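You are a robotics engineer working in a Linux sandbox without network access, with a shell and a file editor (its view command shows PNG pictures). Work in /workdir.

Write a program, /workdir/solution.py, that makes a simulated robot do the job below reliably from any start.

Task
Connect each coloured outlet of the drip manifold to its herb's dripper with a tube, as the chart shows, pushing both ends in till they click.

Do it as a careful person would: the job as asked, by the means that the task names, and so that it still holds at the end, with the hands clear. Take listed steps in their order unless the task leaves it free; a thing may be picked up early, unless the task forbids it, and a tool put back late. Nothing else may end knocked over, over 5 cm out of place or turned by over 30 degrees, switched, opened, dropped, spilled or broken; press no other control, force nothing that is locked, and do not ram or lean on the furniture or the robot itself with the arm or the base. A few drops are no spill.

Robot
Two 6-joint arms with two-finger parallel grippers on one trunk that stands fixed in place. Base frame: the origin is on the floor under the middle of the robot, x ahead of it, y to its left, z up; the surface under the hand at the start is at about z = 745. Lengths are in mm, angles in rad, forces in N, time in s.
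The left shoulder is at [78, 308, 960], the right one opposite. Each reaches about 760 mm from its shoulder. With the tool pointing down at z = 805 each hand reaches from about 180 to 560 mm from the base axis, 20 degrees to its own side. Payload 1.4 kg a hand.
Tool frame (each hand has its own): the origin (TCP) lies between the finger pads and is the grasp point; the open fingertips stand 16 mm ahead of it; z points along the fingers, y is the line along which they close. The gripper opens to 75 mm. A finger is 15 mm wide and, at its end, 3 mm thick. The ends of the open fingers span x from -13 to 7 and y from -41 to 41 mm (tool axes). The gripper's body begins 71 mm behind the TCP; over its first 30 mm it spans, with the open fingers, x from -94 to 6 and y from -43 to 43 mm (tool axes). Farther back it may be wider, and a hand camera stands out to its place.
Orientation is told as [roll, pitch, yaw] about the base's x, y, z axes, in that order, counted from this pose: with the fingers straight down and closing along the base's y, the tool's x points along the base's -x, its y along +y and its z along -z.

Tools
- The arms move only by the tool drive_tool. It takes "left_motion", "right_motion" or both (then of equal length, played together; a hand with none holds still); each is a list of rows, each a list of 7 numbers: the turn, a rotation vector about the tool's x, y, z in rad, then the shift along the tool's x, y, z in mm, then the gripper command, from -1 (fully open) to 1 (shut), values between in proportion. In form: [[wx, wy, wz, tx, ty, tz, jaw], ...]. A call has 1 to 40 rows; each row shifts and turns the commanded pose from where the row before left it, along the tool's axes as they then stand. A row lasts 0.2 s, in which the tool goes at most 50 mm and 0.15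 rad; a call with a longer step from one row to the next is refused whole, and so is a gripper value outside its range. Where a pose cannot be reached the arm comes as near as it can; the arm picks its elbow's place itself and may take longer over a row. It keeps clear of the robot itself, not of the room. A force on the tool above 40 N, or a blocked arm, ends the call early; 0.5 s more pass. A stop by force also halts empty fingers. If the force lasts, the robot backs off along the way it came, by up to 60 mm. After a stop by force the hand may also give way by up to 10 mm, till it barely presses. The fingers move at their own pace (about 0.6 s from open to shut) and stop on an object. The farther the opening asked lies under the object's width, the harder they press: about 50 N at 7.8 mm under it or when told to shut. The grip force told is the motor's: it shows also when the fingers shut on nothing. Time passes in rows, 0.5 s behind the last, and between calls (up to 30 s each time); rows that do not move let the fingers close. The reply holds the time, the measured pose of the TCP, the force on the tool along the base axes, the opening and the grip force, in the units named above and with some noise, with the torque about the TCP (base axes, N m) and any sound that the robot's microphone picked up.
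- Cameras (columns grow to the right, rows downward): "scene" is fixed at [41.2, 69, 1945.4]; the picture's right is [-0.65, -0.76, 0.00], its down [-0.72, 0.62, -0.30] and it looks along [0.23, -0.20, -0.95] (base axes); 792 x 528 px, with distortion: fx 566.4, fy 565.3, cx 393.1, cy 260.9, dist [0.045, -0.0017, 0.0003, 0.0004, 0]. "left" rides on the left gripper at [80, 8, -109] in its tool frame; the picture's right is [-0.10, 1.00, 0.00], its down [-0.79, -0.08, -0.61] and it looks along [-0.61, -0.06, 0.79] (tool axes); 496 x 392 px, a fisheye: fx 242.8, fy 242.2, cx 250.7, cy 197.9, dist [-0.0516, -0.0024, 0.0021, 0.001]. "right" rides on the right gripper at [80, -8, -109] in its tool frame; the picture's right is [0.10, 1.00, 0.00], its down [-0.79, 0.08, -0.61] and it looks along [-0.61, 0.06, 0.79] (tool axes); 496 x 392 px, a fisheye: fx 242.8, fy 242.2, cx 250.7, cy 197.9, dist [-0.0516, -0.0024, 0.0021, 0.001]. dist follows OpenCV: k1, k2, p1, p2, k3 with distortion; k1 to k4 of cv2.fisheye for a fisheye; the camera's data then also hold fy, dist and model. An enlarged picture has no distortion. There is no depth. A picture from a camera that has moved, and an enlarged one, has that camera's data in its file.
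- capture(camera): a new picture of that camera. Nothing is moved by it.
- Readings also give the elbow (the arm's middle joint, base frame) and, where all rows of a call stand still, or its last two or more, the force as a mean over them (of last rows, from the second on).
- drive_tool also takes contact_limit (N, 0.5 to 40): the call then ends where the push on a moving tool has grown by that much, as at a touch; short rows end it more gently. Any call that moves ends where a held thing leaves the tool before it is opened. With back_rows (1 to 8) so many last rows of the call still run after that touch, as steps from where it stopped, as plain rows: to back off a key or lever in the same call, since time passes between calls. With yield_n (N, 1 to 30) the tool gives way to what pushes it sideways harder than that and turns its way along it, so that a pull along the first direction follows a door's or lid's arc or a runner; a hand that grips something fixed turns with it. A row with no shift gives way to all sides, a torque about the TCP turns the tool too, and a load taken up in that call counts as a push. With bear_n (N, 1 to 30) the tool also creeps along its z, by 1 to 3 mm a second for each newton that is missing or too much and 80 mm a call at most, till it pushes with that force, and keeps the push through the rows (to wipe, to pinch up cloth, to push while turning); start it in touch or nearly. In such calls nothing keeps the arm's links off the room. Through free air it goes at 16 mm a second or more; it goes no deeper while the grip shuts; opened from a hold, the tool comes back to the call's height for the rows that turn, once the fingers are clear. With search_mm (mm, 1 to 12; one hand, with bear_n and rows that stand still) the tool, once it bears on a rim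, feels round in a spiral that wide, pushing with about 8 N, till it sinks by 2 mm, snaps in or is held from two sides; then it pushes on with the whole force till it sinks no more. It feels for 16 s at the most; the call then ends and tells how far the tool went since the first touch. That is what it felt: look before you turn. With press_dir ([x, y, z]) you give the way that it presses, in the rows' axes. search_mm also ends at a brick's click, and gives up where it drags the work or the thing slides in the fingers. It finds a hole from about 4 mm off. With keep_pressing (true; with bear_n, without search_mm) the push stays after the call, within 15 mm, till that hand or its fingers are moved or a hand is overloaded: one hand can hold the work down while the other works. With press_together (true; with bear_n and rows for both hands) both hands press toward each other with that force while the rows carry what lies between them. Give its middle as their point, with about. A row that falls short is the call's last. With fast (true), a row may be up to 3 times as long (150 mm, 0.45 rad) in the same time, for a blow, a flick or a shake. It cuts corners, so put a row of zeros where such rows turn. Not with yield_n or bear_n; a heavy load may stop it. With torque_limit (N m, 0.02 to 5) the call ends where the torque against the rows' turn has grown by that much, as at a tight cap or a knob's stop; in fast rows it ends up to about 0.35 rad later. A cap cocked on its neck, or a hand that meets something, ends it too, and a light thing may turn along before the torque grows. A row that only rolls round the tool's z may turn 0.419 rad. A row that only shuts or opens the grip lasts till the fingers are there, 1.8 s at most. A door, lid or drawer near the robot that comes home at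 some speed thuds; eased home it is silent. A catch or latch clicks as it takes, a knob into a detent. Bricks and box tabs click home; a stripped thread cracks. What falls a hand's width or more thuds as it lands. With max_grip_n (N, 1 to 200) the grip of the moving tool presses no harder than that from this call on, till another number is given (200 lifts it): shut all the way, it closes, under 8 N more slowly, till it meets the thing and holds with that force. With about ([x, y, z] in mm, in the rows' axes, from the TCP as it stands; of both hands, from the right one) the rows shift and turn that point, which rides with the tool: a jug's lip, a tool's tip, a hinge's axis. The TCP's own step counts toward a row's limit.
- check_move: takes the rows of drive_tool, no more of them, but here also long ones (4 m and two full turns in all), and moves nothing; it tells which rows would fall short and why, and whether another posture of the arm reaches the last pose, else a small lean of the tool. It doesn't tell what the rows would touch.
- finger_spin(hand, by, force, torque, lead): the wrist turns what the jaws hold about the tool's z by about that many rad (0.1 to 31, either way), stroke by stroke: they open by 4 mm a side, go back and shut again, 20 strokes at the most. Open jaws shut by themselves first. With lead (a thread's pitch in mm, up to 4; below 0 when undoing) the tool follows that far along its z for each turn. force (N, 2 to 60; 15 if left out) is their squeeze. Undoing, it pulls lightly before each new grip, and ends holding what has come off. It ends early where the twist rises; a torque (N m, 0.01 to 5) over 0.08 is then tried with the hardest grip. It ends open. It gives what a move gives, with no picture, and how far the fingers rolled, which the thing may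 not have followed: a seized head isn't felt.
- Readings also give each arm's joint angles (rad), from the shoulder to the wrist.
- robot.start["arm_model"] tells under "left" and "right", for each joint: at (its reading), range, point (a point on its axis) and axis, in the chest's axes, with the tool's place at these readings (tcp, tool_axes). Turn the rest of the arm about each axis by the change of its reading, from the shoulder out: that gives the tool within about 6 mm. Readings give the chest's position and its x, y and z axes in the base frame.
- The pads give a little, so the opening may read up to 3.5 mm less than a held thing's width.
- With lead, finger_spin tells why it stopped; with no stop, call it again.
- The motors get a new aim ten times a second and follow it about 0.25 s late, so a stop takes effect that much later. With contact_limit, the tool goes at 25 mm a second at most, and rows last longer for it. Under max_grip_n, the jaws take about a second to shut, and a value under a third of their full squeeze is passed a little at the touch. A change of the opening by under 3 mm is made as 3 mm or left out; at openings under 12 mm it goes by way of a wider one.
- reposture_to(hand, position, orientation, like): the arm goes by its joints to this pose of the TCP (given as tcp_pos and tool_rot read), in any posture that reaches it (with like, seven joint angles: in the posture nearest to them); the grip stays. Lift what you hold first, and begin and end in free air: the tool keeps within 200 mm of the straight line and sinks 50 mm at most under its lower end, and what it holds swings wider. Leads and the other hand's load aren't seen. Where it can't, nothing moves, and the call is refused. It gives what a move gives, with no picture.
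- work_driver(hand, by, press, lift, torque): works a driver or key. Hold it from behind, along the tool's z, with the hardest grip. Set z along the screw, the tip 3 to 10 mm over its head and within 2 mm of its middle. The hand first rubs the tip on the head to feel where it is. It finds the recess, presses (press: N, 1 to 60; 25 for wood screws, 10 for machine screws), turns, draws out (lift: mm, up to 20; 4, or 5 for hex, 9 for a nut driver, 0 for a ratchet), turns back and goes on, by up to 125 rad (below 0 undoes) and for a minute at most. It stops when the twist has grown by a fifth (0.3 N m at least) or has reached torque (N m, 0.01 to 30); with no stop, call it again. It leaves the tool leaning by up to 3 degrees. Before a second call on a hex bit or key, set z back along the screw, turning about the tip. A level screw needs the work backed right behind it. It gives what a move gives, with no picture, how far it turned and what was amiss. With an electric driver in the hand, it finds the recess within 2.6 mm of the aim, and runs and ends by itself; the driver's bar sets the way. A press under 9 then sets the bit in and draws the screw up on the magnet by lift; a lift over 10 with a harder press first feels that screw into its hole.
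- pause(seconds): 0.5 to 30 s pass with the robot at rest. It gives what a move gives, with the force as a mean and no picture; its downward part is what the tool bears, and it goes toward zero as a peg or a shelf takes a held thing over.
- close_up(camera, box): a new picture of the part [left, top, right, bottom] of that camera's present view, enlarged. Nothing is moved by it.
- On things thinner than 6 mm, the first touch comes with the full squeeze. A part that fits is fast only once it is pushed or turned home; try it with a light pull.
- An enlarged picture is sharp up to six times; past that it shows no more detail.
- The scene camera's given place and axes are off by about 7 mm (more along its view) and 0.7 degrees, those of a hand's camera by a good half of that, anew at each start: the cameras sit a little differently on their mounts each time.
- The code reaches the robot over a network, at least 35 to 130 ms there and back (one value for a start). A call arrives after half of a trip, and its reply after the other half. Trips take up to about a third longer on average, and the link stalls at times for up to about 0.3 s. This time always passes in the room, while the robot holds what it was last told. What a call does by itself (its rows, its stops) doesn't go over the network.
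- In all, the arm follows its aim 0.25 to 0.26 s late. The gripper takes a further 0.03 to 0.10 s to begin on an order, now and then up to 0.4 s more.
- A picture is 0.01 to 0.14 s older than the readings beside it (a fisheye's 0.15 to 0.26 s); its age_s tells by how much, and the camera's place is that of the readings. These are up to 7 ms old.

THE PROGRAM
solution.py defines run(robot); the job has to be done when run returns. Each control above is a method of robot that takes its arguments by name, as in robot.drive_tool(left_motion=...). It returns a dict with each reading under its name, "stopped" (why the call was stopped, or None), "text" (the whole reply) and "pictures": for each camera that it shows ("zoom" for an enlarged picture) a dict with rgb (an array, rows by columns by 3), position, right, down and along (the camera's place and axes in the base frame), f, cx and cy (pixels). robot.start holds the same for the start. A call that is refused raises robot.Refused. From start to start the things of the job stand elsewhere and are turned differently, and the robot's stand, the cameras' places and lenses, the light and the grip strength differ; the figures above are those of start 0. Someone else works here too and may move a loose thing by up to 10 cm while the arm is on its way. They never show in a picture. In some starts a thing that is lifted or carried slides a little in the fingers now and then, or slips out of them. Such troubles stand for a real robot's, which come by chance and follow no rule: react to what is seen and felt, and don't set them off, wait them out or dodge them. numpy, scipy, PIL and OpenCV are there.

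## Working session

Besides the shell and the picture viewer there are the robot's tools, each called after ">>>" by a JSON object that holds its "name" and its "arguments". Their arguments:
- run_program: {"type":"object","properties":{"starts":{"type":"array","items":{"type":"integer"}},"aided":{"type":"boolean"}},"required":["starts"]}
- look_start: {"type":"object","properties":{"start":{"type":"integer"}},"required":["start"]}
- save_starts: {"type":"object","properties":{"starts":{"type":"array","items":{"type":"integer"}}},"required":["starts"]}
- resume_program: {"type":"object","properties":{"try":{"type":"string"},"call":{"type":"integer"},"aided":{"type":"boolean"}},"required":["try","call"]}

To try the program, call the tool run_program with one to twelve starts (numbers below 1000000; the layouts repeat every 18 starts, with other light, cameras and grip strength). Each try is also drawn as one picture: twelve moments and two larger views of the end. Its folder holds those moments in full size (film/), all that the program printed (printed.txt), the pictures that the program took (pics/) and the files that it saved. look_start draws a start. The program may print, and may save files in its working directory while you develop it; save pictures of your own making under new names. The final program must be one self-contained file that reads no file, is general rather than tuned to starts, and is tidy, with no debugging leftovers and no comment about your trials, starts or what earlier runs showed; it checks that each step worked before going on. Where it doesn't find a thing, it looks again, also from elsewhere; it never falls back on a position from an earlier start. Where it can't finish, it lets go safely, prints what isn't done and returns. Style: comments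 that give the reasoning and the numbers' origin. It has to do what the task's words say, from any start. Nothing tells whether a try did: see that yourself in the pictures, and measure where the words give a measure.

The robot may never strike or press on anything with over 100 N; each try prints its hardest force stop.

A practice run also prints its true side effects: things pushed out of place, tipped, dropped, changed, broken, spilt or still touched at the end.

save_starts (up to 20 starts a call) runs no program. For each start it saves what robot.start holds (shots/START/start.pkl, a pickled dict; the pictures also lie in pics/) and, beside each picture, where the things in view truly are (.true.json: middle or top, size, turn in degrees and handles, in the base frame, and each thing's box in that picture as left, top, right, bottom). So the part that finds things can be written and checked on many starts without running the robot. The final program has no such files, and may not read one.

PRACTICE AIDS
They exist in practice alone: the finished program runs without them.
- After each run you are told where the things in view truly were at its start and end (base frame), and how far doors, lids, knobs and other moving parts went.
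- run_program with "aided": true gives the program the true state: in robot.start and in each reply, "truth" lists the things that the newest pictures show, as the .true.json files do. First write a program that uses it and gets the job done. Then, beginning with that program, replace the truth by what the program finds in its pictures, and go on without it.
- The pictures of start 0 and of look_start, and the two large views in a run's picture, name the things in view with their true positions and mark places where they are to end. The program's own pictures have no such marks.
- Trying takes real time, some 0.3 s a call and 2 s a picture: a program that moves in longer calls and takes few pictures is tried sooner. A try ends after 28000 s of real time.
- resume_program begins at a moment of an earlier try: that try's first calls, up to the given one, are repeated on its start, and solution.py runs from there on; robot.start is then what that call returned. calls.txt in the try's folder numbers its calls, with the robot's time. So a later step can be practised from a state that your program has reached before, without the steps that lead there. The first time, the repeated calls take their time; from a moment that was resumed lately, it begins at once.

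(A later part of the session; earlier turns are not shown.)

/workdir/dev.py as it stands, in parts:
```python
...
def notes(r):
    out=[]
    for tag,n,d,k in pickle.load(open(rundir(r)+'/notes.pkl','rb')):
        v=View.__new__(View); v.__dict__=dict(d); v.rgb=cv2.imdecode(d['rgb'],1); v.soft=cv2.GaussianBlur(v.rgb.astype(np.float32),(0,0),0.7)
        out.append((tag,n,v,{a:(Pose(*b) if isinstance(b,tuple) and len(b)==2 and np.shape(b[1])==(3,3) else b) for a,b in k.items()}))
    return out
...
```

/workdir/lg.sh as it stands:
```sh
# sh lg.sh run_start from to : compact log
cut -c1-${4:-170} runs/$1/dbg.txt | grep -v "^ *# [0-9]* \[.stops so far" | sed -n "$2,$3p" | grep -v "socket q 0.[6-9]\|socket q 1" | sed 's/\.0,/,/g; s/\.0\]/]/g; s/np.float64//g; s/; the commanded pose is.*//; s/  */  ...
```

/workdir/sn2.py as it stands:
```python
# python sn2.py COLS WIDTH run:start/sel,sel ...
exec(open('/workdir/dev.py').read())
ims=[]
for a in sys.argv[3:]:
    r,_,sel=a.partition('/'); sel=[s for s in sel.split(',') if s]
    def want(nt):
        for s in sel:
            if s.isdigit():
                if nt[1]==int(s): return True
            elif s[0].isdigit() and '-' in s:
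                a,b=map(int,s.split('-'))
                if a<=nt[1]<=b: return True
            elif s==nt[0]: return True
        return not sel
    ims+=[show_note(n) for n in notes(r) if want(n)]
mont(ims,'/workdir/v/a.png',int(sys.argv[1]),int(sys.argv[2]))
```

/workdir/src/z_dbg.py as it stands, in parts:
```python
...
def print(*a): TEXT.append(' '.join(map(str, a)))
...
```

```bash
cd /workdir; cat src/e_conn.py; cat dev.py
```

```text
# ---------------------------------------------------------------- tube connectors

# A connector's own frame has its origin in the middle of the teal body's front face and z along the spigot.
BODY_RADIUS, BODY_STRAIGHT, BODY_LENGTH, TAIL_RADIUS = 6.85, 22.7, 30.7, 4.1
SPIGOT_RADIUS, SPIGOT_LENGTH, TIP_RADIUS = 2.15, 10., 1.3
TIP, TAIL = np.array([[0, 0, SPIGOT_LENGTH], [0, 0, -BODY_LENGTH]])


def tealness(rgb):
    """0 to 1. Green and blue are about equal and red is well under them; leaves and the outlets fail one or both."""
    r, g, b = rgb[..., 0], rgb[..., 1], rgb[..., 2]
    return np.clip(((np.minimum(g, b) - r - 0.7 * np.abs(g - b)) / (np.maximum(g, b) + 12) - 0.06) / 0.22, 0, 1)


def coolness(rgb):
    """0 to 1, for teal that mirrors warm surroundings too: a hue from 140 to 205 degrees with some saturation."""
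    r, g, b = rgb[..., 0], rgb[..., 1], rgb[..., 2]
    lead = np.minimum(1.3 * (b - r) - 0.3 * (g - r), 2. * (g - r) - (b - r))
    return np.clip((np.minimum(2 * lead, np.maximum(g, b) - r) / (np.maximum(g, b) + 12) - 0.03) / 0.14, 0, 1)


def teal_inside(inner, outer):
    """Gate for the body's edge. Its rim may be just greener than the table, and nearly black between the fingers."""
    green = lambda rgb: (rgb[..., 1] - rgb[..., 0]) / (rgb.max(-1) + 12)
    greener = np.clip((green(inner) - green(outer) - 0.05) / 0.15, 0, 1) * (green(inner) > -0.02)
    shaded = dark_inside(inner, outer) * np.clip((70 - inner.max(-1)) / 25, 0, 1)
    return np.max([np.clip(coolness(inner) / 0.6, 0, 1), 0.8 * greener, 0.8 * shaded], 0) * (1 - 0.9 * tealness(outer))


def dark_inside(inner, outer):
    return np.clip((outer.max(-1) / (inner.max(-1) + 8) - 1.1) / 0.4, 0, 1)


def spigot_inside(inner, outer):
    """Gate for the spigot's edge. It is dark grey, but in full light still lighter than the soil."""
    grey = (np.ptp(inner, axis=-1) < 0.2 * inner.max(-1)) & (inner.max(-1) < 130)
    return np.maximum(dark_inside(inner, outer), 0.7 * grey * (outer.max(-1) < 130))


def is_faceted(back):
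    """The body's middle is a prism, a little wider than its round ends and of varying width."""
    return (back > 3.2) & (back < 19.8)


def silhouette(eye, face, axis):
    """Points on the outline of the teal body with their outward normals; face and axis may be stacks of guesses.

    Also gives how far behind the face each point lies.
    """
    face, axis = face[..., None, :], axis[..., None, :]
    ray = unit(face - 12 * axis - eye)
    side = unit(np.cross(ray, axis))
    ahead = np.cross(side, ray)
    slant = (ahead * axis).sum(-1, keepdims=True)
    taper = np.arctan2(BODY_RADIUS - TAIL_RADIUS, BODY_LENGTH - BODY_STRAIGHT)
    cone = np.arccos(np.clip(-np.sin(taper) / slant, -1, 1))
    squash = np.sqrt(np.maximum(1 - slant ** 2, 0.02))
    arc = lambda round_ring: np.arctan2(np.sin(round_ring) * squash, np.cos(round_ring))
    tail = np.arctan2(np.sin(cone), np.cos(cone) * squash)
    along = lambda values: np.reshape(values, (-1, 1)) + 0 * slant
    share = np.linspace(0.15, 0.85, 4)
    parts = [(arc(along(np.linspace(5, 80, 8) * DEG)), along(np.zeros(8))),
             (along(np.full(10, np.pi / 2)), along(np.linspace(1, BODY_STRAIGHT - 1, 10))),
             (cone + 0 * along(share), along(BODY_STRAIGHT + share * (BODY_LENGTH - BODY_STRAIGHT))),
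             (arc(tail + (np.pi - tail) * along([0.1, 0.25])), along([BODY_LENGTH] * 2))]
    angle, back = (np.concatenate(x + x, -2) for x in zip(*parts))
    angle = angle * np.repeat([1., -1.], angle.shape[-2] // 2)[:, None]
    normals = np.cos(angle) * ahead + np.sin(angle) * side
    radius = np.interp(back, [BODY_STRAIGHT, BODY_LENGTH], [BODY_RADIUS, TAIL_RADIUS]) + 0.35 * is_faceted(back)
    radial = unit(normals - (normals * axis).sum(-1, keepdims=True) * axis)
    return face - back * axis + radius * radial, normals, back[..., 0]


def connector_outline(hidden=None, with_tip=True):
    def outline(view, pose):
        points, normals, back = silhouette(view.position, pose.t, pose.z)
        ray = unit(pose.t - view.position)
        grazing = -0.4 < ray @ pose.z < 0      # the face then mirrors its surroundings
        weights = np.where(is_faceted(back), 0.3, np.where(grazing & (back == 0), 0.5, 1.))
        if hidden:
            weights = weights * ~hidden(view, points + normals)
        side = unit(cross(ray, pose.z))
        ahead = cross(side, ray)
        clear = BODY_RADIUS * max(0., ray @ pose.z) / (ahead @ pose.z) + 1      # the body hides the spigot's root
        along = np.r_[np.tile([5.5, 6.5, 7.5], 2), [SPIGOT_LENGTH] * 3]
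        out = np.array([side] * 3 + [-side] * 3 + [ahead] * 3)
        end = TIP_RADIUS * unit(ahead - (ahead @ pose.z) * pose.z) + np.outer([-0.4, 0, 0.4], side)
        spigot = pose.t + along[:, None] * pose.z + np.vstack([SPIGOT_RADIUS * out[:6], end])
        angles = np.linspace(-55, 55, 8)[:, None] * DEG
        rim = np.sin(angles) * side + np.cos(angles) * unit((ray @ pose.z) * pose.z - ray)      # the face's near rim
        return [(points, np.cross(ray, normals), weights, teal_inside),
                (spigot, np.cross(ray, out), 1. * (along > clear) * (with_tip | (along < SPIGOT_LENGTH)), spigot_inside),
                (pose.t + BODY_RADIUS * rim, np.cross(pose.z, rim), np.full(8, 0.6 * (ray @ pose.z < 0)), None)]
    return outline


def turned_rightly(view, connector):
    """From -1 to 1. Tipped toward the camera or away, the outline is the same; but only then does the dark spigot
    cover a part of the teal."""
    toward = unit(view.position - connector.t) @ connector.z
    point = connector([0, 0, 0.5 * BODY_RADIUS * abs(toward) / np.sqrt(1.001 - toward ** 2)])
    return float(np.clip(toward / 0.3, -1, 1) * (1 - 2 * tealness(view.sample(view.project(point)))))


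def tip_fits(view, connector):
    """From 0 to 1: the dark spigot ends where it should. Its length tells the tilt better than the body does."""
    ray = unit(connector.t - view.position)
    ahead = unit(connector.z - (connector.z @ ray) * ray)
    return float(dark_inside(*view.sample(view.project(connector(TIP) + np.outer([-1., 2.], ahead)))))


def teal_match(view, teal, face, axis, margin, hidden=None):
    """For stacks of guesses: how teal the picture is just inside the outline and not just outside (at best 1)."""
    points, normals, _ = silhouette(view.position, face, axis)
    step = view.sample(view.project(points - margin * normals), teal) - view.sample(view.project(points + margin * normals), teal)
    weight = ~hidden(view, points + normals) if hidden else np.ones(step.shape)
    return (step * weight).sum(-1) / np.maximum(weight.sum(-1), 20)


def placed(face, axis):
    return Pose(face, turn_onto(-UP, axis) @ np.diag([-1., 1., -1.]))


def middle_of(connector):
    return connector([0, 0, -BODY_LENGTH / 2])


def tilt_of(connector):
    return angle_between(connector.z, -UP)


def resting_height(axis):
    """Height of the front face's middle over the table for a connector that leans on its spigot or lies flat."""
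    down = np.clip(-axis[..., 2], 0, 1)
    level = np.sqrt(1 - down ** 2)
    return np.maximum(BODY_RADIUS * level, SPIGOT_LENGTH * down + TIP_RADIUS * level)


def tube_behind(view, face, axis):
    """How much darker the picture is where the tube should leave than beyond the spigot's tip (-1 to 1)."""
    side = unit(np.cross(face - view.position, axis))

    def darkest(distances):
        line = face[..., None, :] + distances[:, None] * axis[..., None, :]
        strip = [view.sample(view.project(line + k * side[..., None, :])).max(-1) for k in (-2, 0, 2)]
        return np.min(strip, 0).mean(-1)

    behind, beyond = darkest(np.linspace(-52, -38, 4)), darkest(np.linspace(15, 24, 4))
    return (beyond - behind) / (beyond + behind + 10)


def teal_spots(view):
    """Pixels in the middle of teal patches about as big as a connector near the table; larger patches are split."""
    count, labels, stats, _ = cv2.connectedComponentsWithStats((tealness(view.soft) > 0.3).astype(np.uint8))
    spots = []
    for k in np.flatnonzero(stats[1:, cv2.CC_STAT_AREA] >= 6) + 1:
        pixels = np.argwhere(labels == k)[:, ::-1].astype(float)
        point = view.on_level(pixels.mean(0), TABLE + 10)[0]
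        if not (0 < point[0] < 900 and abs(point[1]) < 900):
            continue
        size = len(pixels) / view.pixels_per_mm(point) ** 2 / (2 * BODY_RADIUS * BODY_LENGTH)
        if 0.15 < size < 6:
            spots.append(pixels.mean(0))
        if 1.4 < size < 6:
            for direction in np.linalg.svd(pixels - pixels.mean(0), full_matrices=False)[2]:
                half = (pixels - pixels.mean(0)) @ direction > 0
                spots += [pixels[half].mean(0), pixels[~half].mean(0)]
    return spots


def directions(tilts, step):
    return np.array([np.sin(t) * heading(a) - np.cos(t) * UP for t in tilts for a in np.arange(0, 360, step) * DEG])


def cover_of(view, faces, axes, hidden=None):
    """For stacks of guesses: how well each explains the teal and the dark tube behind it (at best about 1)."""
    scale = view.pixels_per_mm(faces[0])
    teal = cv2.GaussianBlur(np.maximum(tealness(view.soft), 0.7 * coolness(view.soft)), (0, 0), max(0.5, 0.8 * scale))
    return teal_match(view, teal, faces, axes, max(2., 1.3 / scale), hidden) + 0.3 * tube_behind(view, faces, axes)


def best_cover(view, middles, axes):
    faces = middles + 0.47 * BODY_LENGTH * axes
    merit = cover_of(view, faces, axes)
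    best = merit.argmax()
    return placed(faces[best], axes[best]), float(merit[best])


def overlap(view, a, b):
    """The share of the smaller of two connectors' outlines that lies within the other's."""
    hulls = [cv2.convexHull(view.project(silhouette(view.position, c.t, c.z)[0]).astype(np.float32)) for c in (a, b)]
    return cv2.intersectConvexConvex(*hulls)[0] / (min(map(cv2.contourArea, hulls)) + 1e-6)


def connector_on_table(view, spot, tilts=range(20, 91, 10)):
    """The connector at a teal patch, given that it lies on the table or leans on it with its spigot."""
    axes = directions(np.array(tilts) * DEG, 10)
    heights = TABLE + resting_height(axes) - 0.47 * BODY_LENGTH * axes[:, 2]
    return best_cover(view, view.on_level(np.tile(spot, (len(axes), 1)), heights[:, None]), axes)


def connectors_aloft(view, spot):
    """Guesses at several distances for a connector that rests on something else or hangs on its tube."""
    axes = directions(np.arange(0, 136, 15) * DEG, 15)
    lowest = view.on_level(spot, TABLE + 10)[0]
    guesses = [best_cover(view, np.tile(lowest + share * (view.position - lowest), (len(axes), 1)), axes)
               for share in np.arange(0, 0.6, 0.1)]
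    return [guess for guess, _ in sorted(guesses, key=lambda guess: -guess[1])[:3]]


def is_on_table(connector):
    return abs(connector.t[2] - TABLE - resting_height(connector.z)) < 6 and connector.z[2] < 0.2


def lowered(view, connector):
    """From afar, its size tells a connector's distance to some percent only; near the table, that tells it better."""
    excess, ray = connector.t[2] - TABLE - resting_height(connector.z), connector.t - view.position
    return Pose(connector.t - ray * excess / ray[2], connector.R) if excess < 12 else connector


def refine_resting(view, connector, hidden, aloft=False):
    """Edge fit of a connector outside the hand. A picture tells its distance poorly, so on the table the height of
    its resting point is kept near: the tip's if it leans on that, else the middle's."""
    leaning = connector.z[2] < -0.15
    pivot = connector(TIP) if leaning else middle_of(connector)
    level = unit(cross(UP, connector.z))
    firmness = spread([8, 8, 1.5], 20)
    firmness[3:, 3:] += np.outer(level, level) / ((15 if leaning else 4) * DEG) ** 2
    reaches = np.maximum(np.array([4., 3., 2., 1.2, 0.7, 0.5]) * view.pixels_per_mm(pivot), 1.5)
    return fit_edges([view], connector_outline(hidden), connector, pivot, spread(20, 25) if aloft else firmness, reaches)[:2]


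def fits_in(view, hidden, guesses=()):
    """Edge fits, each with its merit, of these guesses and of all teal patches in an enlarged picture."""
    def fit(guess, aloft):
        found, quality = refine_resting(view, guess, hidden, aloft)
        cover = cover_of(view, found.t[None], found.z[None], hidden)[0]
        likely = 0.05 * (tilt_of(found) > 80 * DEG) - 0.1 * aloft
        return found, (quality + cover) / 2 + likely + 0.1 * turned_rightly(view, found) + 0.15 * (tip_fits(view, found) - 1)

    fits = [fit(guess, not is_on_table(guess)) for guess in guesses]
    for spot in teal_spots(view):
        fits += [fit(connector_on_table(view, spot, tilts)[0], False) for tilts in ([90], [50, 60, 70], [20, 30, 40])]
        if max(merit for _, merit in fits[-3:]) < 0.6:
            fits += [fit(guess, True) for guess in connectors_aloft(view, spot)]
    return fits


def distinct(view, fits, known=()):
    """The best of these fits that cover neither one another nor the known connectors."""
    found = []
    for connector, _ in sorted(fits, key=lambda fit: -fit[1]):
        if all(overlap(view, connector, other) < 0.4 for other in [*known, *found]):
            found.append(connector)
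    return found


PINCH = np.array([-1., 0., 8.])      # middle of the pads' hold in tool axes: a lightly held connector turns about it
OVERHANG = 16.5                      # from there to the connector's face, so that the face clears the fingertips


def held_as(slant, overhang=OVERHANG):
    """A held connector in tool axes; slant is the angle from the tool's z to the spigot, toward the camera."""
    axis = np.array([np.sin(slant), 0, np.cos(slant)])
    return placed(PINCH + overhang * axis, axis)


def slant_of(held):
    return float(np.arctan2(held.z[0], held.z[2]))


def overhang_of(held):
    return float((held.t - PINCH) @ held.z)


def search_held(view, tool, hidden):
    """For each range of slants, the way of sitting between the pads in which the connector covers the teal best."""
    slant, overhang, aside = (x.ravel() for x in np.meshgrid(np.arange(0, 130, 6) * DEG, np.arange(6, 25, 2.), [-3, 0, 3]))
    axes = np.c_[np.sin(slant), 0 * slant, np.cos(slant)]
    faces = PINCH + overhang[:, None] * axes + aside[:, None] * np.cross(EY, axes)
    teal = cv2.GaussianBlur(coolness(view.soft), (0, 0), 0.8 * view.pixels_per_mm(tool.t))
    merit = teal_match(view, teal, tool(faces), axes @ tool.R.T, 1.5, hidden)
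    best = [(merit - (np.abs(slant / DEG - middle) > 10)).argmax() for middle in range(10, 120, 18)]
    return [placed(faces[i], axes[i]) for i in best]


def refine_held(view, tool, guesses, hidden, with_tip):
    """Edge fit of the connector between the pads, from several guesses of which the first is the likeliest.

    Returns it in tool axes, with its fit.
    """
    axes = np.kron(np.eye(2), tool.R)
    firmness = axes @ spread([2.5, 1., 2.5], [1.5, 12, 1.5]) @ axes.T      # the pads leave it free in their plane only
    reaches = np.array([2.5, 1.5, 0.8, 0.5, 0.35]) * view.pixels_per_mm(tool.t)
    outline = connector_outline(hidden, with_tip)
    fits = [fit_edges([view], outline, tool @ guess, tool(PINCH), firmness, reaches)[:2] for guess in guesses]
    surprise = lambda c: angle_between(c.z, tool.R @ guesses[0].z) / 4
    best, quality = max(fits, key=lambda fit: fit[1] + 0.1 * turned_rightly(view, fit[0]) - surprise(fit[0]))
    return tool.inverse() @ best, quality
import sys,glob,json,pickle,time,os
for _f in sorted(glob.glob('/workdir/src/[a-y]_*.py')): exec(compile(open(_f).read(),_f,'exec'))
np.set_printoptions(precision=2, suppress=True, linewidth=170)
from mont import mont
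def start(s): return pickle.load(open(f'/workdir/shots/{s}/start.pkl','rb'))
def rundir(r):
    if r=='last': return sorted(glob.glob('/workdir/runs/*'))[-1]
    r=str(r); a,_,b=r.partition(':'); return sorted(glob.glob(f'/workdir/runs/{int(a):03d}_start{b or chr(42)}'))[0]
def loadpic(f):
    c=json.load(open(f[:-4]+'.json'))
    for k in ('position','right','down','along','dist'):
        if k in c: c[k]=np.array(c[k],float)
    c['rgb']=np.array(Image.open(f).convert('RGB')); return c
def pic(r,n,cam=''): return loadpic(glob.glob(f'{rundir(r)}/pics/{n:03d}_{cam}*.png')[0])
def truth(s):
    C={}
    for f in glob.glob(f'/workdir/shots/{s}/pics/*.true.json'):
        for t in json.load(open(f))['things']:
            if t['name']=='tube connector': C[tuple(t['centre'])]=t['yaw']
    return C
def log(r): return pickle.load(open(rundir(r)+'/log.pkl','rb'))
def rpy2R(r): return Rotation.from_euler('xyz', r).as_matrix() @ np.diag([-1.,1,-1])
def draw(v, things, s=2):
    im = cv2.resize(v.rgb, None, fx=s, fy=s, interpolation=cv2.INTER_CUBIC)
    for X, col in things:
        for u in v.project(X).reshape(-1,2):
            if np.all(np.abs(u)<3000): cv2.circle(im, (int(round((u[0] + .5) * s * 4 - 2)), int(round((u[1] + .5) * s * 4 - 2))), 4, col, -1, cv2.LINE_AA, 2)
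    return im
def notes(r):
    out=[]
    for tag,n,d,k in pickle.load(open(rundir(r)+'/notes.pkl','rb')):
        v=View.__new__(View); v.__dict__=dict(d); v.rgb=cv2.imdecode(d['rgb'],1); v.soft=cv2.GaussianBlur(v.rgb.astype(np.float32),(0,0),0.7)
        out.append((tag,n,v,{a:(Pose(*b) if isinstance(b,tuple) and len(b)==2 and np.shape(b[1])==(3,3) else b) for a,b in k.items()}))
    return out
def show_note(nt,s=1):
    tag,n,v,k=nt; th=[]
    if k.get('conn') is not None: th+=[(g[0][g[2]>0],(255,0,255)) for g in connector_outline()(v,k['conn'])]+[(k['conn']([[0,0,10]]),(255,255,0))]
    for c in k.get('conns',[]): th+=[(g[0][g[2]>0],(255,0,255)) for g in connector_outline()(v,Pose(*c))]
    if k.get('rig') is not None: X=rig_outline(range(14))(v,k['rig'])[0][0]; th.append((X[v.shows(X)],(0,255,0)))
    if k.get('tool') is not None: th.append((k['tool']([[5,sg*k.get('w',13)/2,z] for sg in(-1,1) for z in(16,8,0)]),(255,128,0)))
    im=draw(v,th,s); cv2.putText(im,f'{n} {tag}',(4,22),0,0.8,(255,255,0),2); return im
```

```bash
cd /workdir; ls runs | tail -12; grep -n "TROUBLE\|AGAIN\|recover\|RELAY\|MOVE\|TUBE\|plugged\|END\| E2" runs/032_start13/dbg.txt | cut -c1-200; cat runs/032_start13/printed.txt | tail -20
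```

```text
028_start2
028_start6
029_start2
030_start0
030_start2
031_start0
032_start11
032_start13
032_start14
032_start18
032_start6
032_start7
4:TUBE (4, 10) left 4 -95 46 75.4
33:  plugged 4 n=85
35: E2 right 92 landed 249 -95 51 -92 cost 1.7898115307014009
60:  plugged 10 n=126
61:TUBE (3, 9) right 3 105 129 205.9
108:  plugged 3 n=211
110: E2 left 217 landed 192 133 21 -139 cost 3.3849916410678076
113:TROUBLE the connector is not where it was seen 219
115: E2 left 225 landed 193 132 20 -142 cost inf
116:RELAY right (np.float64(6.229548411804755), 3, np.float64(1.8325957145940461)) 225
138:  plugged 3 n=259
140: E2 left 265 landed 265 103 70 91 cost 0.1680162970707268
171:  AGAIN the connector cannot be set upright here 320
210:  plugged 9 n=378
211:TUBE (2, 11) left 11 -115 381 561.8
236:  plugged 11 n=416
238: E2 right 424 landed 230 -123 42 -110 cost 1.806602442983283
271:  AGAIN the connector cannot be set upright here 484
287:  AGAIN the arm fell short 517
311:  plugged 2 n=550
312:TUBE (0, 8) left 8 100 553 781.3
338:  plugged 8 n=589
340: E2 left 596 landed 200 99 32 101 cost 0.16543828027491644
346:TROUBLE the connector is not where it was seen 604
348: E2 left 612 landed 237 98 46 99 cost 0.2225465988077533
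386:  plugged 0 n=662
387:TUBE (6, 12) right 6 -70 665 924.0
390:TROUBLE the connector is not where it was seen 668
392:TUBE (6, 12) right 6 -70 680 953.2
418:  plugged 6 n=715
420: E2 right 721 landed 251 -66 53 -73 cost 0.1934840668003816
446:  plugged 12 n=755
447:TUBE (1, 7) left 7 100 758 1046.9
473:  plugged 7 n=796
475: E2 left 801 landed 224 95 45 100 cost 0.6235315307516283
504:  plugged 1 n=840
505:TUBE (5, 13) right 13 -85 843 1159.7
557:  AGAIN the spigot does not find the hole 939
562:TROUBLE stopped in row 5 (right hand): the force on the tool passed its limit at 40 N (the readings are from after the stop); the commanded pose is now the measured one 944
567:  recover: stopped in row 7 (right hand): the force on the tool passed its limit at 40 N (the readings are from after the stop); the commanded pose is now the measured one
572:  recover: stopped in row 5 (right hand): the force on the tool passed its limit at 41 N (the readings are from after the stop); the commanded pose is now the measured one
577:  recover: stopped in row 4 (right hand): the force on the tool passed its limit at 41 N (the readings are from after the stop); the commanded pose is now the measured one
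582:  recover: stopped in row 4 (right hand): the force on the tool passed its limit at 40 N (the readings are from after the stop); the commanded pose is now the measured one
584:TROUBLE stopped in row 4 (right hand): the force on the tool passed its limit at 46 N (the readings are from after the stop); the commanded pose is now the measured one 958
589:  recover: stopped in row 4 (right hand): the force on the tool passed its limit at 44 N (the readings are from after the stop); the commanded pose is now the measured one
594:  recover: stopped in row 4 (right hand): the force on the tool passed its limit at 40 N (the readings are from after the stop); the commanded pose is now the measured one
599:  recover: stopped in row 5 (right hand): the force on the tool passed its limit at 40 N (the readings are from after the stop); the commanded pose is now the measured one
604:  recover: stopped in row 4 (right hand): the force on the tool passed its limit at 46 N (the readings are from after the stop); the commanded pose is now the measured one
606:TROUBLE stopped in row 5 (right hand): the force on the tool passed its limit at 48 N (the readings are from after the stop); the commanded pose is now the measured one 972
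611:  recover: stopped in row 4 (right hand): the force on the tool passed its limit at 42 N (the readings are from after the stop); the commanded pose is now the measured one
616:  recover: stopped in row 4 (right hand): the force on the tool passed its limit at 49 N (the readings are from after the stop); the commanded pose is now the measured one
619:  recover: stopped in row 6 (right hand): the arm was blocked; the commanded pose is now the measured one
624:  recover: stopped in row 4 (right hand): the force on the tool passed its limit at 45 N (the readings are from after the stop); the commanded pose is now the measured one
626:TROUBLE stopped in row 5 (right hand): the force on the tool passed its limit at 48 N (the readings are from after the stop); the commanded pose is now the measured one 985
627:END 12 cpu 63
TROUBLE the connector is not where it was seen 604
TROUBLE the connector is not where it was seen 668
  AGAIN the spigot does not find the hole 939
TROUBLE stopped in row 5 (right hand): the force on the tool passed its limit at 40 N (the readings are from after the stop); the commanded pose is now the measured one 944
  recover: stopped in row 7 (right hand): the force on the tool passed its limit at 40 N (the readings are from after the stop); the commanded pose is now the measured one
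  recover: stopped in row 5 (right hand): the force on the tool passed its limit at 41 N (the readings are from after the stop); the commanded pose is now the measured one
  recover: stopped in row 4 (right hand): the force on the tool passed its limit at 41 N (the readings are from after the stop); the commanded pose is now the measured one
  recover: stopped in row 4 (right hand): the force on the tool passed its limit at 40 N (the readings are from after the stop); the commanded pose is now the measured one
TROUBLE stopped in row 4 (right hand): the force on the tool passed its limit at 46 N (the readings are from after the stop); the commanded pose is now the measured one 958
  recover: stopped in row 4 (right hand): the force on the tool passed its limit at 44 N (the readings are from after the stop); the commanded pose is now the measured one
  recover: stopped in row 4 (right hand): the force on the tool passed its limit at 40 N (the readings are from after the stop); the commanded pose is now the measured one
  recover: stopped in row 5 (right hand): the force on the tool passed its limit at 40 N (the readings are from after the stop); the commanded pose is now the measured one
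  recover: stopped in row 4 (right hand): the force on the tool passed its limit at 46 N (the readings are from after the stop); the commanded pose is now the measured one
TROUBLE stopped in row 5 (right hand): the force on the tool passed its limit at 48 N (the readings are from after the stop); the commanded pose is now the measured one 972
  recover: stopped in row 4 (right hand): the force on the tool passed its limit at 42 N (the readings are from after the stop); the commanded pose is now the measured one
  recover: stopped in row 4 (right hand): the force on the tool passed its limit at 49 N (the readings are from after the stop); the commanded pose is now the measured one
  recover: stopped in row 6 (right hand): the arm was blocked; the commanded pose is now the measured one
  recover: stopped in row 4 (right hand): the force on the tool passed its limit at 45 N (the readings are from after the stop); the commanded pose is now the measured one
TROUBLE stopped in row 5 (right hand): the force on the tool passed its limit at 48 N (the readings are from after the stop); the commanded pose is now the measured one 985
END 12 cpu 63
```

```bash
cd /workdir; sh lg.sh 032_start13 505 570 230; python sn2.py 4 480 32:13/scene,both,held,843-946
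```

```text
TUBE (5, 13) right 13 -85 843 1159.7
 grasp [ 0. 14. 76.] 34.0
 rest q 1.07 tilt 92 az -177 [ 13.3 -324.3 0.8] ([344, -223, 752], -87, 90)
 grasp [ 0. 0. 92.] 23.0
 rest q 1.09 tilt 92 az -176 [ 14.9 -321.4 4.2] ([344, -223, 752], -87, 90)
 rest q 1.09 tilt 92 az -177 [ 14.9 -321.2 3.8] ([344, -223, 752], -87, 90)
 miss -0.6 [-0.6 -0.8 -0.8] [-0.2 -0.1 0.1]
 held slant 91.6 lat 0.4 face [15.1 1.6 7.5] over 16.2 q 0.81 tilt 91.0 w 12.6 ([344, -219, 787], -87, 90)
 lay az -85 yaw -75 slant 8
 lower out 300 height 340 far [ 98.4 -408.3 268.3]
 held slant 91.5 lat -0.1 face [15.5 -0.2 8.4] over 16.4 q 0.88 tilt 53.5 w 12.6 ([443, -150, 873], -163, 54)
 pivot push 3.0 short -2.5 dz 1.1 give 4.9 [4.5 1.8 1.3] (0, 4.6)
 pivot push 2.5 short 2.2 dz 2.1 give 4.9 [-0.6 -3.9 -0.6] (0.2, 3.8)
 pivot push 3.0 short 1.4 dz 1.6 give 4.9 [ 2.8 -0.7 1.1] (0.1, 3.9)
 held slant 17.5 lat -0.0 face [ 6.4 0.4 22.1] over 15.7 q 0.95 tilt 22.1 w 12.6 ([433, -130, 870], -157, 21)
 pivot push 3.0 short 2.9 dz -19.0 give 5.2 [ -2.8 -0.3 -12.7] (0, 5.9)
 pivot push 3.6 short 4.8 dz -17.4 give 5.2 [ -2.3 -1.2 -12.7] (0.1, 6.6)
 pivot push 4.5 short 4.3 dz -17.4 give 5.2 [ -1.2 -2.9 -11.9] (0.1, 6.4)
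 pivot push 5.3 short 4.0 dz -17.5 give 5.2 [ -1.4 -3.4 -12.3] (0.1, 6.2)
 held slant 17.2 lat -0.3 face [ 6.6 -0.3 21.8] over 15.4 q 0.84 tilt 6.4 w 12.6 ([422, -143, 842], -157, 7)
 pivot push 3.0 short 1.7 dz -17.2 give 5.2 [ -3.8 0.1 -11.1] (0.1, 7.1)
 pivot push 3.3 short 3.4 dz -16.8 give 5.2 [ -1.4 -1.1 -10.5] (0, 7.5)
 pivot push 4.0 short 2.9 dz -16.8 give 5.2 [ -1.4 -2.9 -10.8] (0, 6.8)
 pivot push 4.5 short 2.7 dz -16.5 give 5.2 [-0.7 -0.8 -9.6] (0.2, 8.0)
 held slant 15.2 lat -0.2 face [ 7.2 -0.4 20.4] over 14.1 q 0.87 tilt 4.8 w 12.6 ([421, -140, 843], -157, 7)
 pivot push 3.0 short 1.8 dz -15.2 give 5.2 [ -2.6 -0.8 -10.1] (0, 7.7)
 pivot push 3.4 short 3.8 dz -14.6 give 5.2 [ -2.5 -1.5 -10.6] (0, 7.7)
 pivot push 4.1 short 3.2 dz -14.3 give 5.2 [ -3.2 -1.9 -11.2] (0.2, 7.5)
 pivot push 4.7 short 2.8 dz -14.2 give 5.2 [-1.4 -1.9 -9.8] (0, 7.8)
 held slant 16.7 lat -0.3 face [ 6.9 -0.2 21.1] over 14.8 q 0.88 tilt 6.0 w 12.6 ([425, -143, 843], -157, 7)
 held slant 17.0 lat -0.2 face [ 6.8 -0.2 21.5] over 15.2 q 0.81 tilt 3.7 w 12.6 ([425, -138, 857], -156, 3)
 held slant 16.6 lat -0.3 face [ 6.9 -0.1 20.9] over 14.6 q 0.77 tilt 3.1 w 12.6 ([428, -133, 855], -156, 2)
 entry side -11.7 up 1.1 along 8.6 theta 45 ([428, -133, 855], -156, 2)
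 held slant 16.0 lat -0.4 face [ 7. -0.1 20.7] over 14.4 q 0.75 tilt 3.2 w 12.6 ([428, -133, 855], -156, 2)
 entry side -11.5 up 1.4 along 8.4 theta 45 ([428, -133, 855], -156, 2)
 held slant 15.7 lat -0.2 face [ 7.2 -0. 20.9] over 14.6 q 0.82 tilt 2.9 w 12.6 ([428, -133, 855], -156, 1)
 entry side -11.1 up 1.8 along 8.7 theta 44 ([428, -133, 855], -156, 1)
 held slant 15.5 lat -0.1 face [ 7.5 -0.4 20.3] over 14.2 q 0.72 tilt 3.1 w 12.6 ([429, -133, 855], -156, 1)
 entry side -10.7 up 2.1 along 9.8 theta 43 ([429, -133, 855], -156, 1)
 held slant 15.3 lat -0.2 face [ 7.6 -0.6 20.3] over 14.1 q 0.75 tilt 3.4 w 12.6 ([429, -133, 855], -156, 2)
 entry side -10.7 up 2.2 along 10.3 theta 44 ([429, -133, 855], -156, 2)
 AGAIN the spigot does not find the hole 939
 held slant 17.2 lat -0.0 face [ 6.9 0. 21.5] over 15.2 q 0.95 tilt 8.4 w 12.6 ([424, -150, 866], -156, 8)
 lay az -85 yaw -85 slant 20
 lower out 300 height 480 far [ 137.9 -437.8 268.3]
 # 944 ['stopped=stopped in row 5 (right hand): the force on the tool passed its limit at 40 N (the readings are from after the stop)
TROUBLE stopped in row 5 (right hand): the force on the tool passed its limit at 40 N (the readings are from after the stop)
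 lower out 340 height 340 far [ 245.4 -356.2 268.3]
 # 948 ['stopped=stopped in row 7 (right hand): the force on the tool passed its limit at 40 N (the readings are from after the stop)
 recover: stopped in row 7 (right hand): the force on the tool passed its limit at 40 N (the readings are from after the stop)
 lower out 340 height 340 far [ 245.4 -356.2 268.3]
 # 951 ['stopped=stopped in row 5 (right hand): the force on the tool passed its limit at 41 N (the readings are from after the stop)
 recover: stopped in row 5 (right hand): the force on the tool passed its limit at 41 N (the readings are from after the stop)
 lower out 340 height 340 far [ 245.4 -356.2 268.3]
 # 954 ['stopped=stopped in row 4 (right hand): the force on the tool passed its limit at 41 N (the readings are from after the stop)
```

View /workdir/v/a.png

```text
read_image /workdir/v/a.png failed: ret.returncode=1, ret.stderr=b'convert: the picture is 1920x19680 pixels; each side may be at most 4096\n'
```

```bash
cd /workdir; cat sn2.py; python - <<'E'
exec(open('dev.py').read())
print([(t,n) for t,n,v,k in notes('32:13') if n>840])
E
```

```text
# python sn2.py COLS WIDTH run:start/sel,sel ...
exec(open('/workdir/dev.py').read())
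ims=[]
for a in sys.argv[3:]:
    r,_,sel=a.partition('/'); sel=[s for s in sel.split(',') if s]
    def want(nt):
        for s in sel:
            if s.isdigit():
                if nt[1]==int(s): return True
            elif s[0].isdigit() and '-' in s:
                a,b=map(int,s.split('-'))
                if a<=nt[1]<=b: return True
            elif s==nt[0]: return True
        return not sel
    ims+=[show_note(n) for n in notes(r) if want(n)]
mont(ims,'/workdir/v/a.png',int(sys.argv[1]),int(sys.argv[2]))
[('scene', 843), ('rest', 846), ('rest', 848), ('rest', 852), ('held', 855), ('scene', 860), ('rig', 861), ('both', 862), ('both', 871), ('both', 883), ('both', 895), ('both', 907), ('both', 909), ('both', 914), ('both', 920), ('both', 926), ('both', 932), ('both', 938), ('scene', 940), ('held', 943), ('scene', 945), ('scene', 959), ('scene', 973), ('scene', 986)]
```

```bash
cd /workdir; python sn2.py 3 640 32:13/860,871,883,914,940,945
```

```text
(no output)
```

View /workdir/v/a.png

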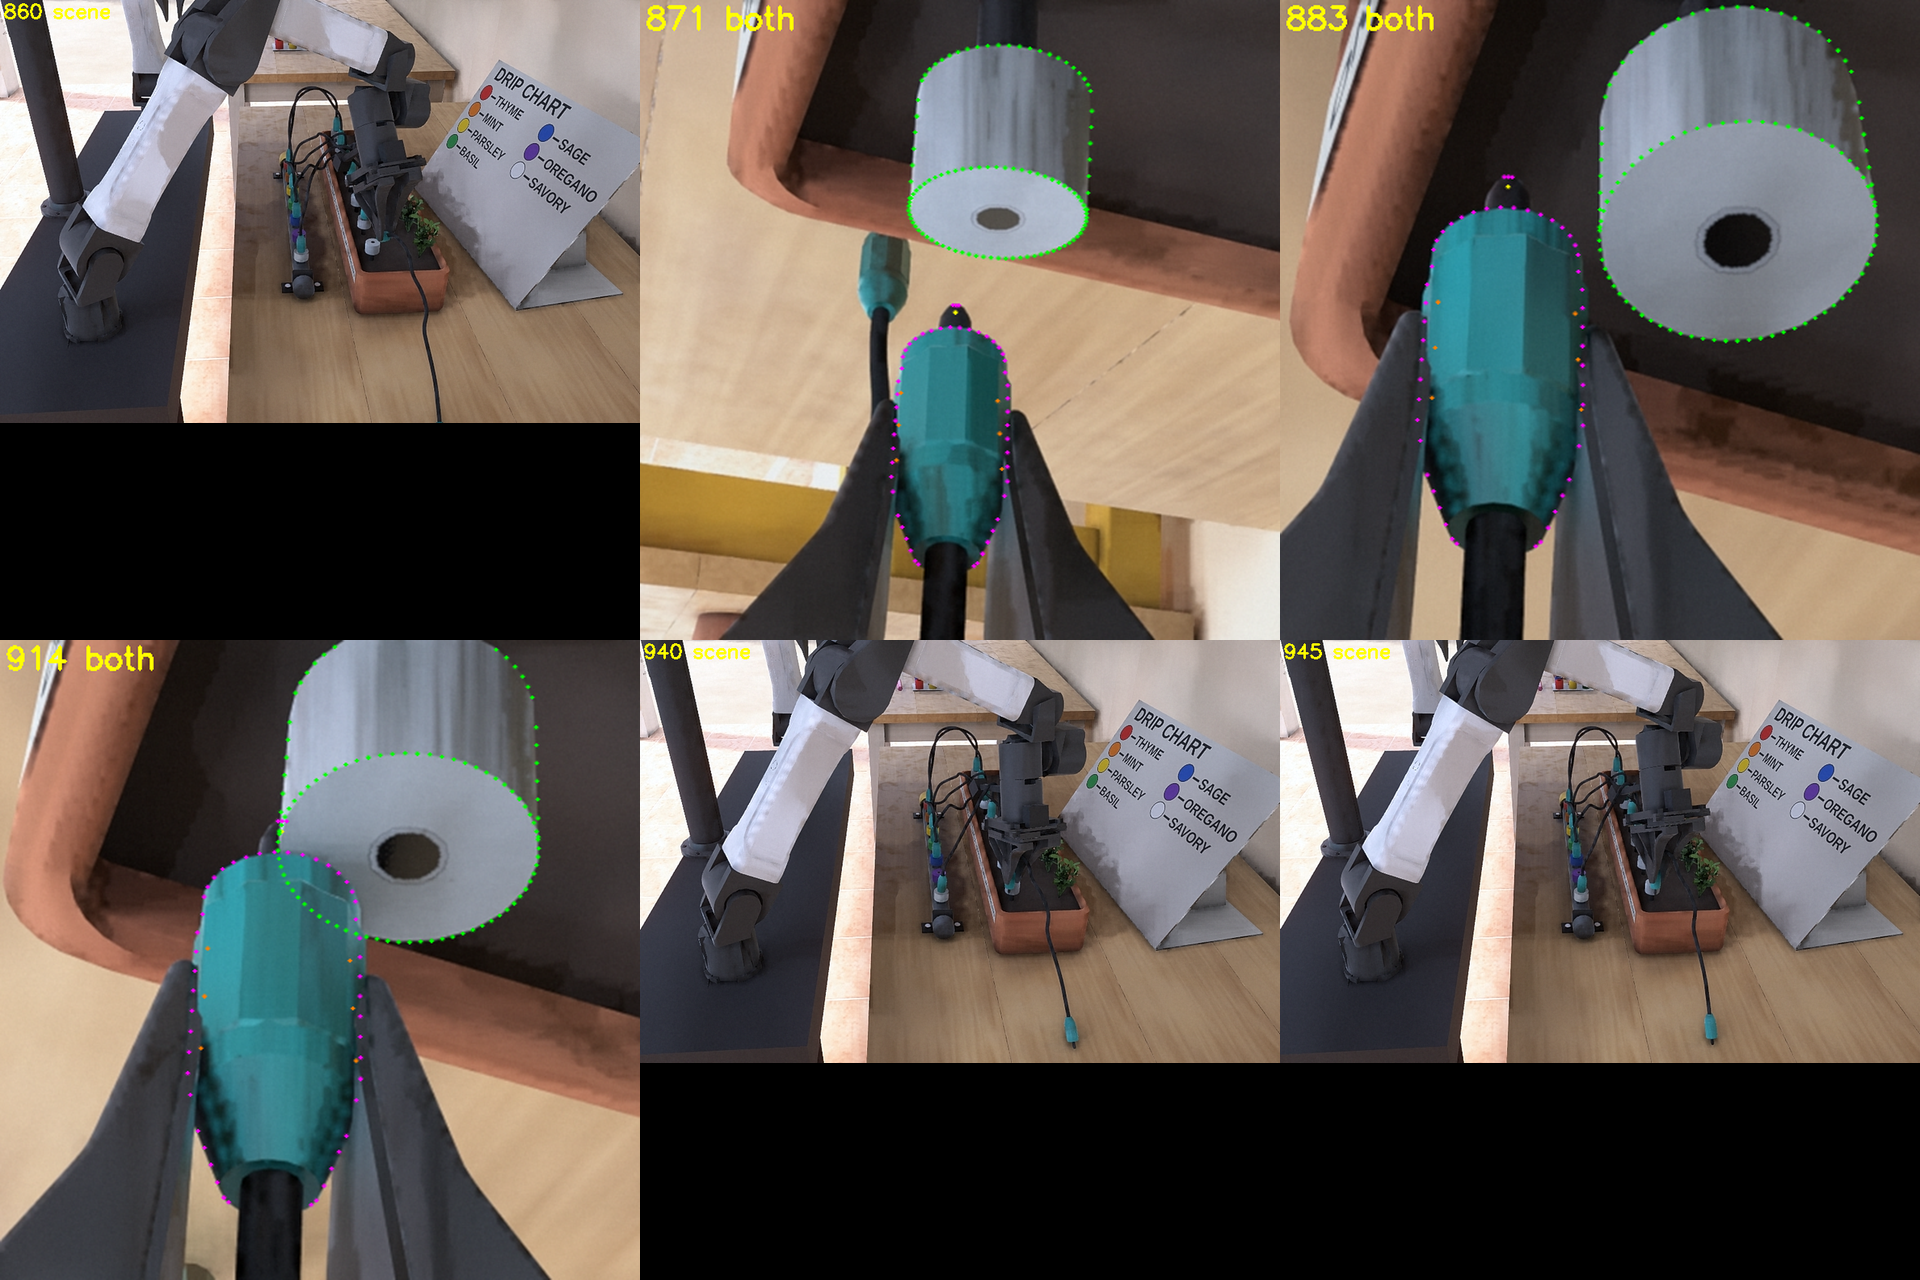

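```bash
cd /workdir; for s in 7 18; do echo == $s; grep -n "TROUBLE\|AGAIN\|recover\|RELAY\|MOVE\|TUBE\|plugged\|END\| E2\|bring\|lay az" runs/032_start$s/dbg.txt | cut -c1-150 | sed 's/np.float64//g'; done
```

```text
== 7
4:TUBE (4, 10) right 4 -100 45 68.8
12:  lay az -100 yaw -90 slant 20
31:  plugged 4 n=80
33: E2 right 86 landed 253 -96 53 -104 cost 0.9356794829521915
45:  bring yaw -91 slant 20 need 159 [0. 0. 0.]
64:  plugged 10 n=128
65:TUBE (3, 9) right 9 105 131 183.9
73:  lay az 105 yaw 105 slant 20
132:  AGAIN the connector does not click 217
134:  lay az 105 yaw 125 slant 8
151:  plugged 9 n=241
153: E2 left 248 landed 243 115 60 110 cost 5.330714878987466
164:TROUBLE the hand does not get down to the connector 266
166: E2 left 274 landed 244 116 57 113 cost 6.114875344614708
177:TROUBLE the hand does not get down to the connector 294
179: E2 left 302 landed 244 116 57 113 cost 6.16651135638838
191:  bring yaw -74 slant 32 need 234 [-14.8  14.8  10. ]
210:  plugged 3 n=351
211:TUBE (2, 11) right 11 -110 354 509.9
219:  lay az -110 yaw -100 slant 20
227:  AGAIN the connector has slid in the fingers 383
229:TROUBLE the connector has slid in the fingers 387
232:TUBE (2, 11) right 11 -110 407 611.0
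244:  lay az -110 yaw -90 slant 8
256:  AGAIN stopped in row 2 (right hand): the held thing left the tool; the commanded pose is now the measured one 447
258:TROUBLE the connector is not in the hand 451
261:TUBE (2, 11) right 11 -110 484 718.1
264:TROUBLE the connector is not where it was seen 486
267:TUBE (2, 11) right 11 -110 518 780.7
278:TROUBLE the hand does not get down to the connector 536
281:TUBE (2, 11) right 11 -110 568 857.0
289:  lay az -110 yaw -100 slant 32
319:  plugged 11 n=630
321: E2 left 636 landed 170 -103 11 -14 cost inf
322:RELAY right ((6.694756279870935), 11, (-2.356194490192345)) 636
328:  lay az -135 yaw -125 slant -5
344:  AGAIN stopped in row 4 (right hand): the force on the tool passed its limit at 43 N (the readings are from after the stop); the commanded pose i
348:  lay az -135 yaw -115 slant 20
397:  AGAIN stopped in row 4 (right hand): the force on the tool passed its limit at 41 N (the readings are from after the stop); the commanded pose i
401:  lay az -135 yaw -125 slant -5
472:  AGAIN the spigot does not find the hole 759
473:TROUBLE the spigot does not find the hole 760
474:END 4 cpu 85
== 18
4:TUBE (4, 10) left 4 -90 47 74.0
12:  lay az -90 yaw -90 slant 32
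48:  plugged 4 n=114
50: E2 right 123 landed 263 -92 67 -98 cost 0.6794524955458061
61:TROUBLE the hand does not get down to the connector 141
63: E2 right 149 landed 265 -94 76 -94 cost 1.9866026241054768
71:  bring yaw -70 slant 20 need 187 [0. 0. 0.]
89:  plugged 10 n=184
90:TUBE (3, 9) right 9 140 187 275.8
98:  lay az 140 yaw 130 slant 20
117:  plugged 9 n=223
119: E2 right 232 landed 236 138 44 137 cost 3.6776582390900012
131:  bring yaw 97 slant 20 need 164 [-31.8  31.8  10. ]
148:  plugged 3 n=274
149:TUBE (2, 11) right 11 -110 277 384.2
161:  lay az -110 yaw -90 slant 20
180:  plugged 11 n=324
182: E2 right 331 landed 245 -111 51 -110 cost 1.6963711962590944
190:  bring yaw -59 slant 20 need 139 [ 0. 45. 10.]
225:  AGAIN the spigot does not find the hole 395
227:  bring yaw 21 slant 20 need 208 [-31.8  31.8  10. ]
267:  AGAIN the spigot does not find the hole 452
269:TROUBLE the connector has slid in the fingers 456
277: E2 left 500 landed 134 -106 56 15 cost inf
278:RELAY right ((7.321523402406141), 11, (-1.9198621771937625)) 500
282:TROUBLE the connector is not where it was seen 506
290: E2 left 554 landed 135 -107 57 15 cost inf
291:RELAY right ((8.669982937077176), 11, (-2.356194490192345)) 554
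297:TROUBLE the connector is not in the hand 569
300:TUBE (2, 11) right 11 -135 603 831.7
305:TROUBLE the connector is not where it was seen 607
308:TUBE (2, 11) right 11 -135 641 899.7
316:  lay az -135 yaw -95 slant 20
338:  plugged 11 n=680
340: E2 right 688 landed 238 -113 50 -116 cost 3.1176330040582814
348:  bring yaw -29 slant 20 need 144 [-31.8  31.8  10. ]
359:  AGAIN stopped in row 3 (right hand): the held thing left the tool; the commanded pose is now the measured one 719
361:TROUBLE the connector is not in the hand 723
369: E2 left 782 landed 148 -126 86 -125 cost inf
370:RELAY right ((10.227020643940357), 11, (-1.9198621771937625)) 782
376:  lay az -110 yaw -100 slant 8
431:  plugged 11 n=854
433: E2 right 862 landed 218 -123 43 -90 cost 4.3635751593983025
441:  bring yaw 51 slant 8 need 252 [-1.9  1.9 10. ]
460:  AGAIN the connector cannot be set upright here 911
462:  bring yaw 1 slant 20 need 178 [-31.8  31.8  10. ]
469:  AGAIN the arm fell short 932
471:TROUBLE the connector has slid in the fingers 936
472:END 5 cpu 171
```

```bash
cd /workdir; sh lg.sh 032_start7 211 258 200; echo; sh lg.sh 032_start18 340 362 200
```

```text
TUBE (2, 11) right 11 -110 354 509.9
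 grasp [-15. 0. 68.] 23.0
 rest q 0.90 tilt 91 az -179 [-73.4 445.5 6.6] ([301, 137, 752], -77, 90)
 grasp [-15. 14. 68.] 34.0
 rest q 0.75 tilt 88 az -180 [-73.2 444.3 5.4] ([301, 137, 752], -77, 90)
 rest q 0.76 tilt 90 az -179 [-74.9 445.4 5.1] ([301, 137, 752], -77, 90)
 miss 2.0 [ 1. -0.4 3.1] [ 0.3 -1.4 1.4]
 held slant 68.4 lat 0.4 face [14.3 0.1 21.6] over 19.2 q 0.79 tilt 91.4 w 13.0 ([301, 137, 752], -77, 90)
 lay az -110 yaw -100 slant 20
 lower out 300 height 480 far [ 19.3 -240.2 269.4]
 held slant 69.6 lat 0.2 face [16.5 0.2 20.6] over 20.8 q 0.58 tilt 41.4 w 12.9 ([385, -251, 855], 7, 2)
 socket q 0.54 [-0.6 -0.9 -0.7] tip [14.7 0.2 12.9]
 pivot push 3.0 short -5.5 dz -0.9 give 4.4 [-0.7 -1.3 1.3] (0.1, 4.9)
 pivot push 1.8 short 1.1 dz 0.6 give 4.4 [-1. -1.2 1.2] (0, 5.8)
 held slant 19.7 lat 1.3 face [ 4.4 0.5 31.7] over 24.1 q 0.47 tilt 10.1 w 12.9 ([385, -251, 855], 7, 2)
 AGAIN the connector has slid in the fingers 383
 held slant 20.6 lat 0.5 face [ 4.6 0.3 32. ] over 24.4 q 0.77 tilt 9.3 w 12.9 ([385, -251, 855], 7, 2)
TROUBLE the connector has slid in the fingers 387
 lower out 340 height 480 far [ 238. -463.9 269.4]
loose [(23, 269, 6, 28), (12, 387, 6, 15), (-12, -439, 6, 6), (-6, -348, 6, 56), (32, -290, 6, -11)]
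TUBE (2, 11) right 11 -110 407 611.0
 grasp [-15. 0. 84.] 23.0
 rest q 1.08 tilt 92 az 169 [ 42.5 -292.5 6.1] ([322, -542, 752], -102, 90)
 grasp [-15. 0. 92.] 23.0
 rest q 1.10 tilt 91 az 169 [ 41.6 -293.6 7.5] ([322, -542, 752], -102, 90)
 rest q 1.06 tilt 91 az 170 [ 41.6 -293.6 7.1] ([322, -542, 752], -102, 90)
 miss 0.2 [0.3 0.1 4.7] [-1.8 1.8 2.7]
 rest q 1.06 tilt 91 az 170 [ 43.9 -292.9 6.8] ([322, -542, 752], -102, 90)
 miss -1.1 [-1. 0.7 4.9] [ 2.3 -3.6 2.9]
 rest q 1.04 tilt 92 az 169 [ 43.5 -292.7 6.3] ([322, -542, 752], -102, 90)
 miss 0.2 [ 0.4 -0.2 4.2] [ 0.6 -2. 3.4]
 held slant 91.4 lat 1.0 face [15.7 0.2 13.9] over 16.6 q 0.76 tilt 91.2 w 12.4 ([323, -541, 786], -102, 90)
 lay az -110 yaw -90 slant 8
 lower out 300 height 340 far [ -0.7 -230.6 269.3]
 held slant 90.5 lat 1.4 face [15.3 0.3 16.9] over 16.2 q 0.67 tilt 45.7 w 12.3 ([384, -357, 872], 168, 46)
 pivot push 3.0 short -1.7 dz -0.6 give 3.7 [-0.2 -2.5 -0.1] (0.1, 6.0)
 pivot push 2.5 short 8.2 dz 3.6 give 3.6 [-1.5 -6.4 1.4] (0, 6.1)
 pivot push 4.8 short 6.4 dz 3.1 give 3.7 [ 0. -8.1 2.3] (0, 6.3)
 pivot push 6.5 short 5.2 dz 2.5 give 3.7 [ 0.8 -7.6 2. ] (0.1, 5.1)
 held slant 62.0 lat 1.0 face [ 9.1 0.1 17.3] over 13.3 q 0.52 tilt 16.1 w 12.0 ([384, -345, 869], 163, 20)
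 pivot push 3.0 short -6.2 dz -1.1 give 4.5 [-0.8 -1.5 -0.2] (0.1, 5.1)
 # 447 ['stopped=stopped in row 2 (right hand): the held thing left the tool
 AGAIN stopped in row 2 (right hand): the held thing left the tool
 held slant 57.8 lat 0.1 face [ 7.3 -0.9 17.6] over 12.2 q 0.17 tilt 36.7 w 0.0 ([381, -342, 825], 162, 59)
TROUBLE the connector is not in the hand 451

 E2 right 688 landed 238 -113 50 -116 cost 3.1176330040582814
 grasp [ 0. 0. 68.] 34.0
 rest q 0.99 tilt 52 az -117 [ 9.1 -281.3 10.8] ([288, -483, 758], 140, 51)
 grasp [ 0. 0. 76.] 34.0
 rest q 1.06 tilt 50 az -118 [ 7.9 -282.4 12.2] ([288, -483, 758], 140, 51)
 rest q 1.10 tilt 53 az -117 [ 7.7 -284. 13.1] ([288, -483, 758], 140, 51)
 miss 0.7 [ 0.7 -2. -0.3] [ 1.6 -0.3 1.2]
 held slant 79.6 lat -0.4 face [16.4 0.4 9.5] over 17.4 q 0.74 tilt 53.3 w 12.7 ([286, -482, 795], 140, 52)
 bring yaw -29 slant 20 need 144 [-31.8 31.8 10. ]
 held slant 78.5 lat -0.1 face [16.1 1.2 9.9] over 17.1 q 0.74 tilt 45.2 w 12.7 ([304, -162, 825], 47, 45)
 pivot push 3.0 short 2.7 dz -0.7 give 4.1 [ 2.6 -1.5 -1.4] (0, 5.2)
 pivot push 3.7 short 10.9 dz 2.1 give 3.9 [ 6.3 -5.2 -1.2] (0.2, 5.6)
 pivot push 6.5 short 7.6 dz 0.1 give 3.9 [ 6.7 -5.9 -0.9] (0.1, 5.4)
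 pivot push 8.5 short 5.4 dz -0.8 give 3.9 [ 8.6 -6.9 -1.6] (0, 5.4)
 held slant 39.5 lat -0.2 face [ 7.5 1.3 22.4] over 16.5 q 0.81 tilt 5.0 w 12.7 ([296, -163, 823], 48, 5)
 pivot push 3.0 short 0.5 dz 0.4 give 4.7 [ 3. -1. -0.3] (0.1, 4.3)
 # 719 ['stopped=stopped in row 3 (right hand): the held thing left the tool
 AGAIN stopped in row 3 (right hand): the held thing left the tool
 held slant 102.6 lat -0.5 face [ 4. -0.5 4.4] over 5.7 q 0.26 tilt 84.4 w 0.0 ([279, -200, 808], -165, 3)
TROUBLE the connector is not in the hand 723
 candidates [(3.8, 335, -318, 6), (7.6, 333, -440, 6), (4.6, 0, -356, 6), (7.4, -4, -421, 6), (5.2, 39, -195, 5)]
```

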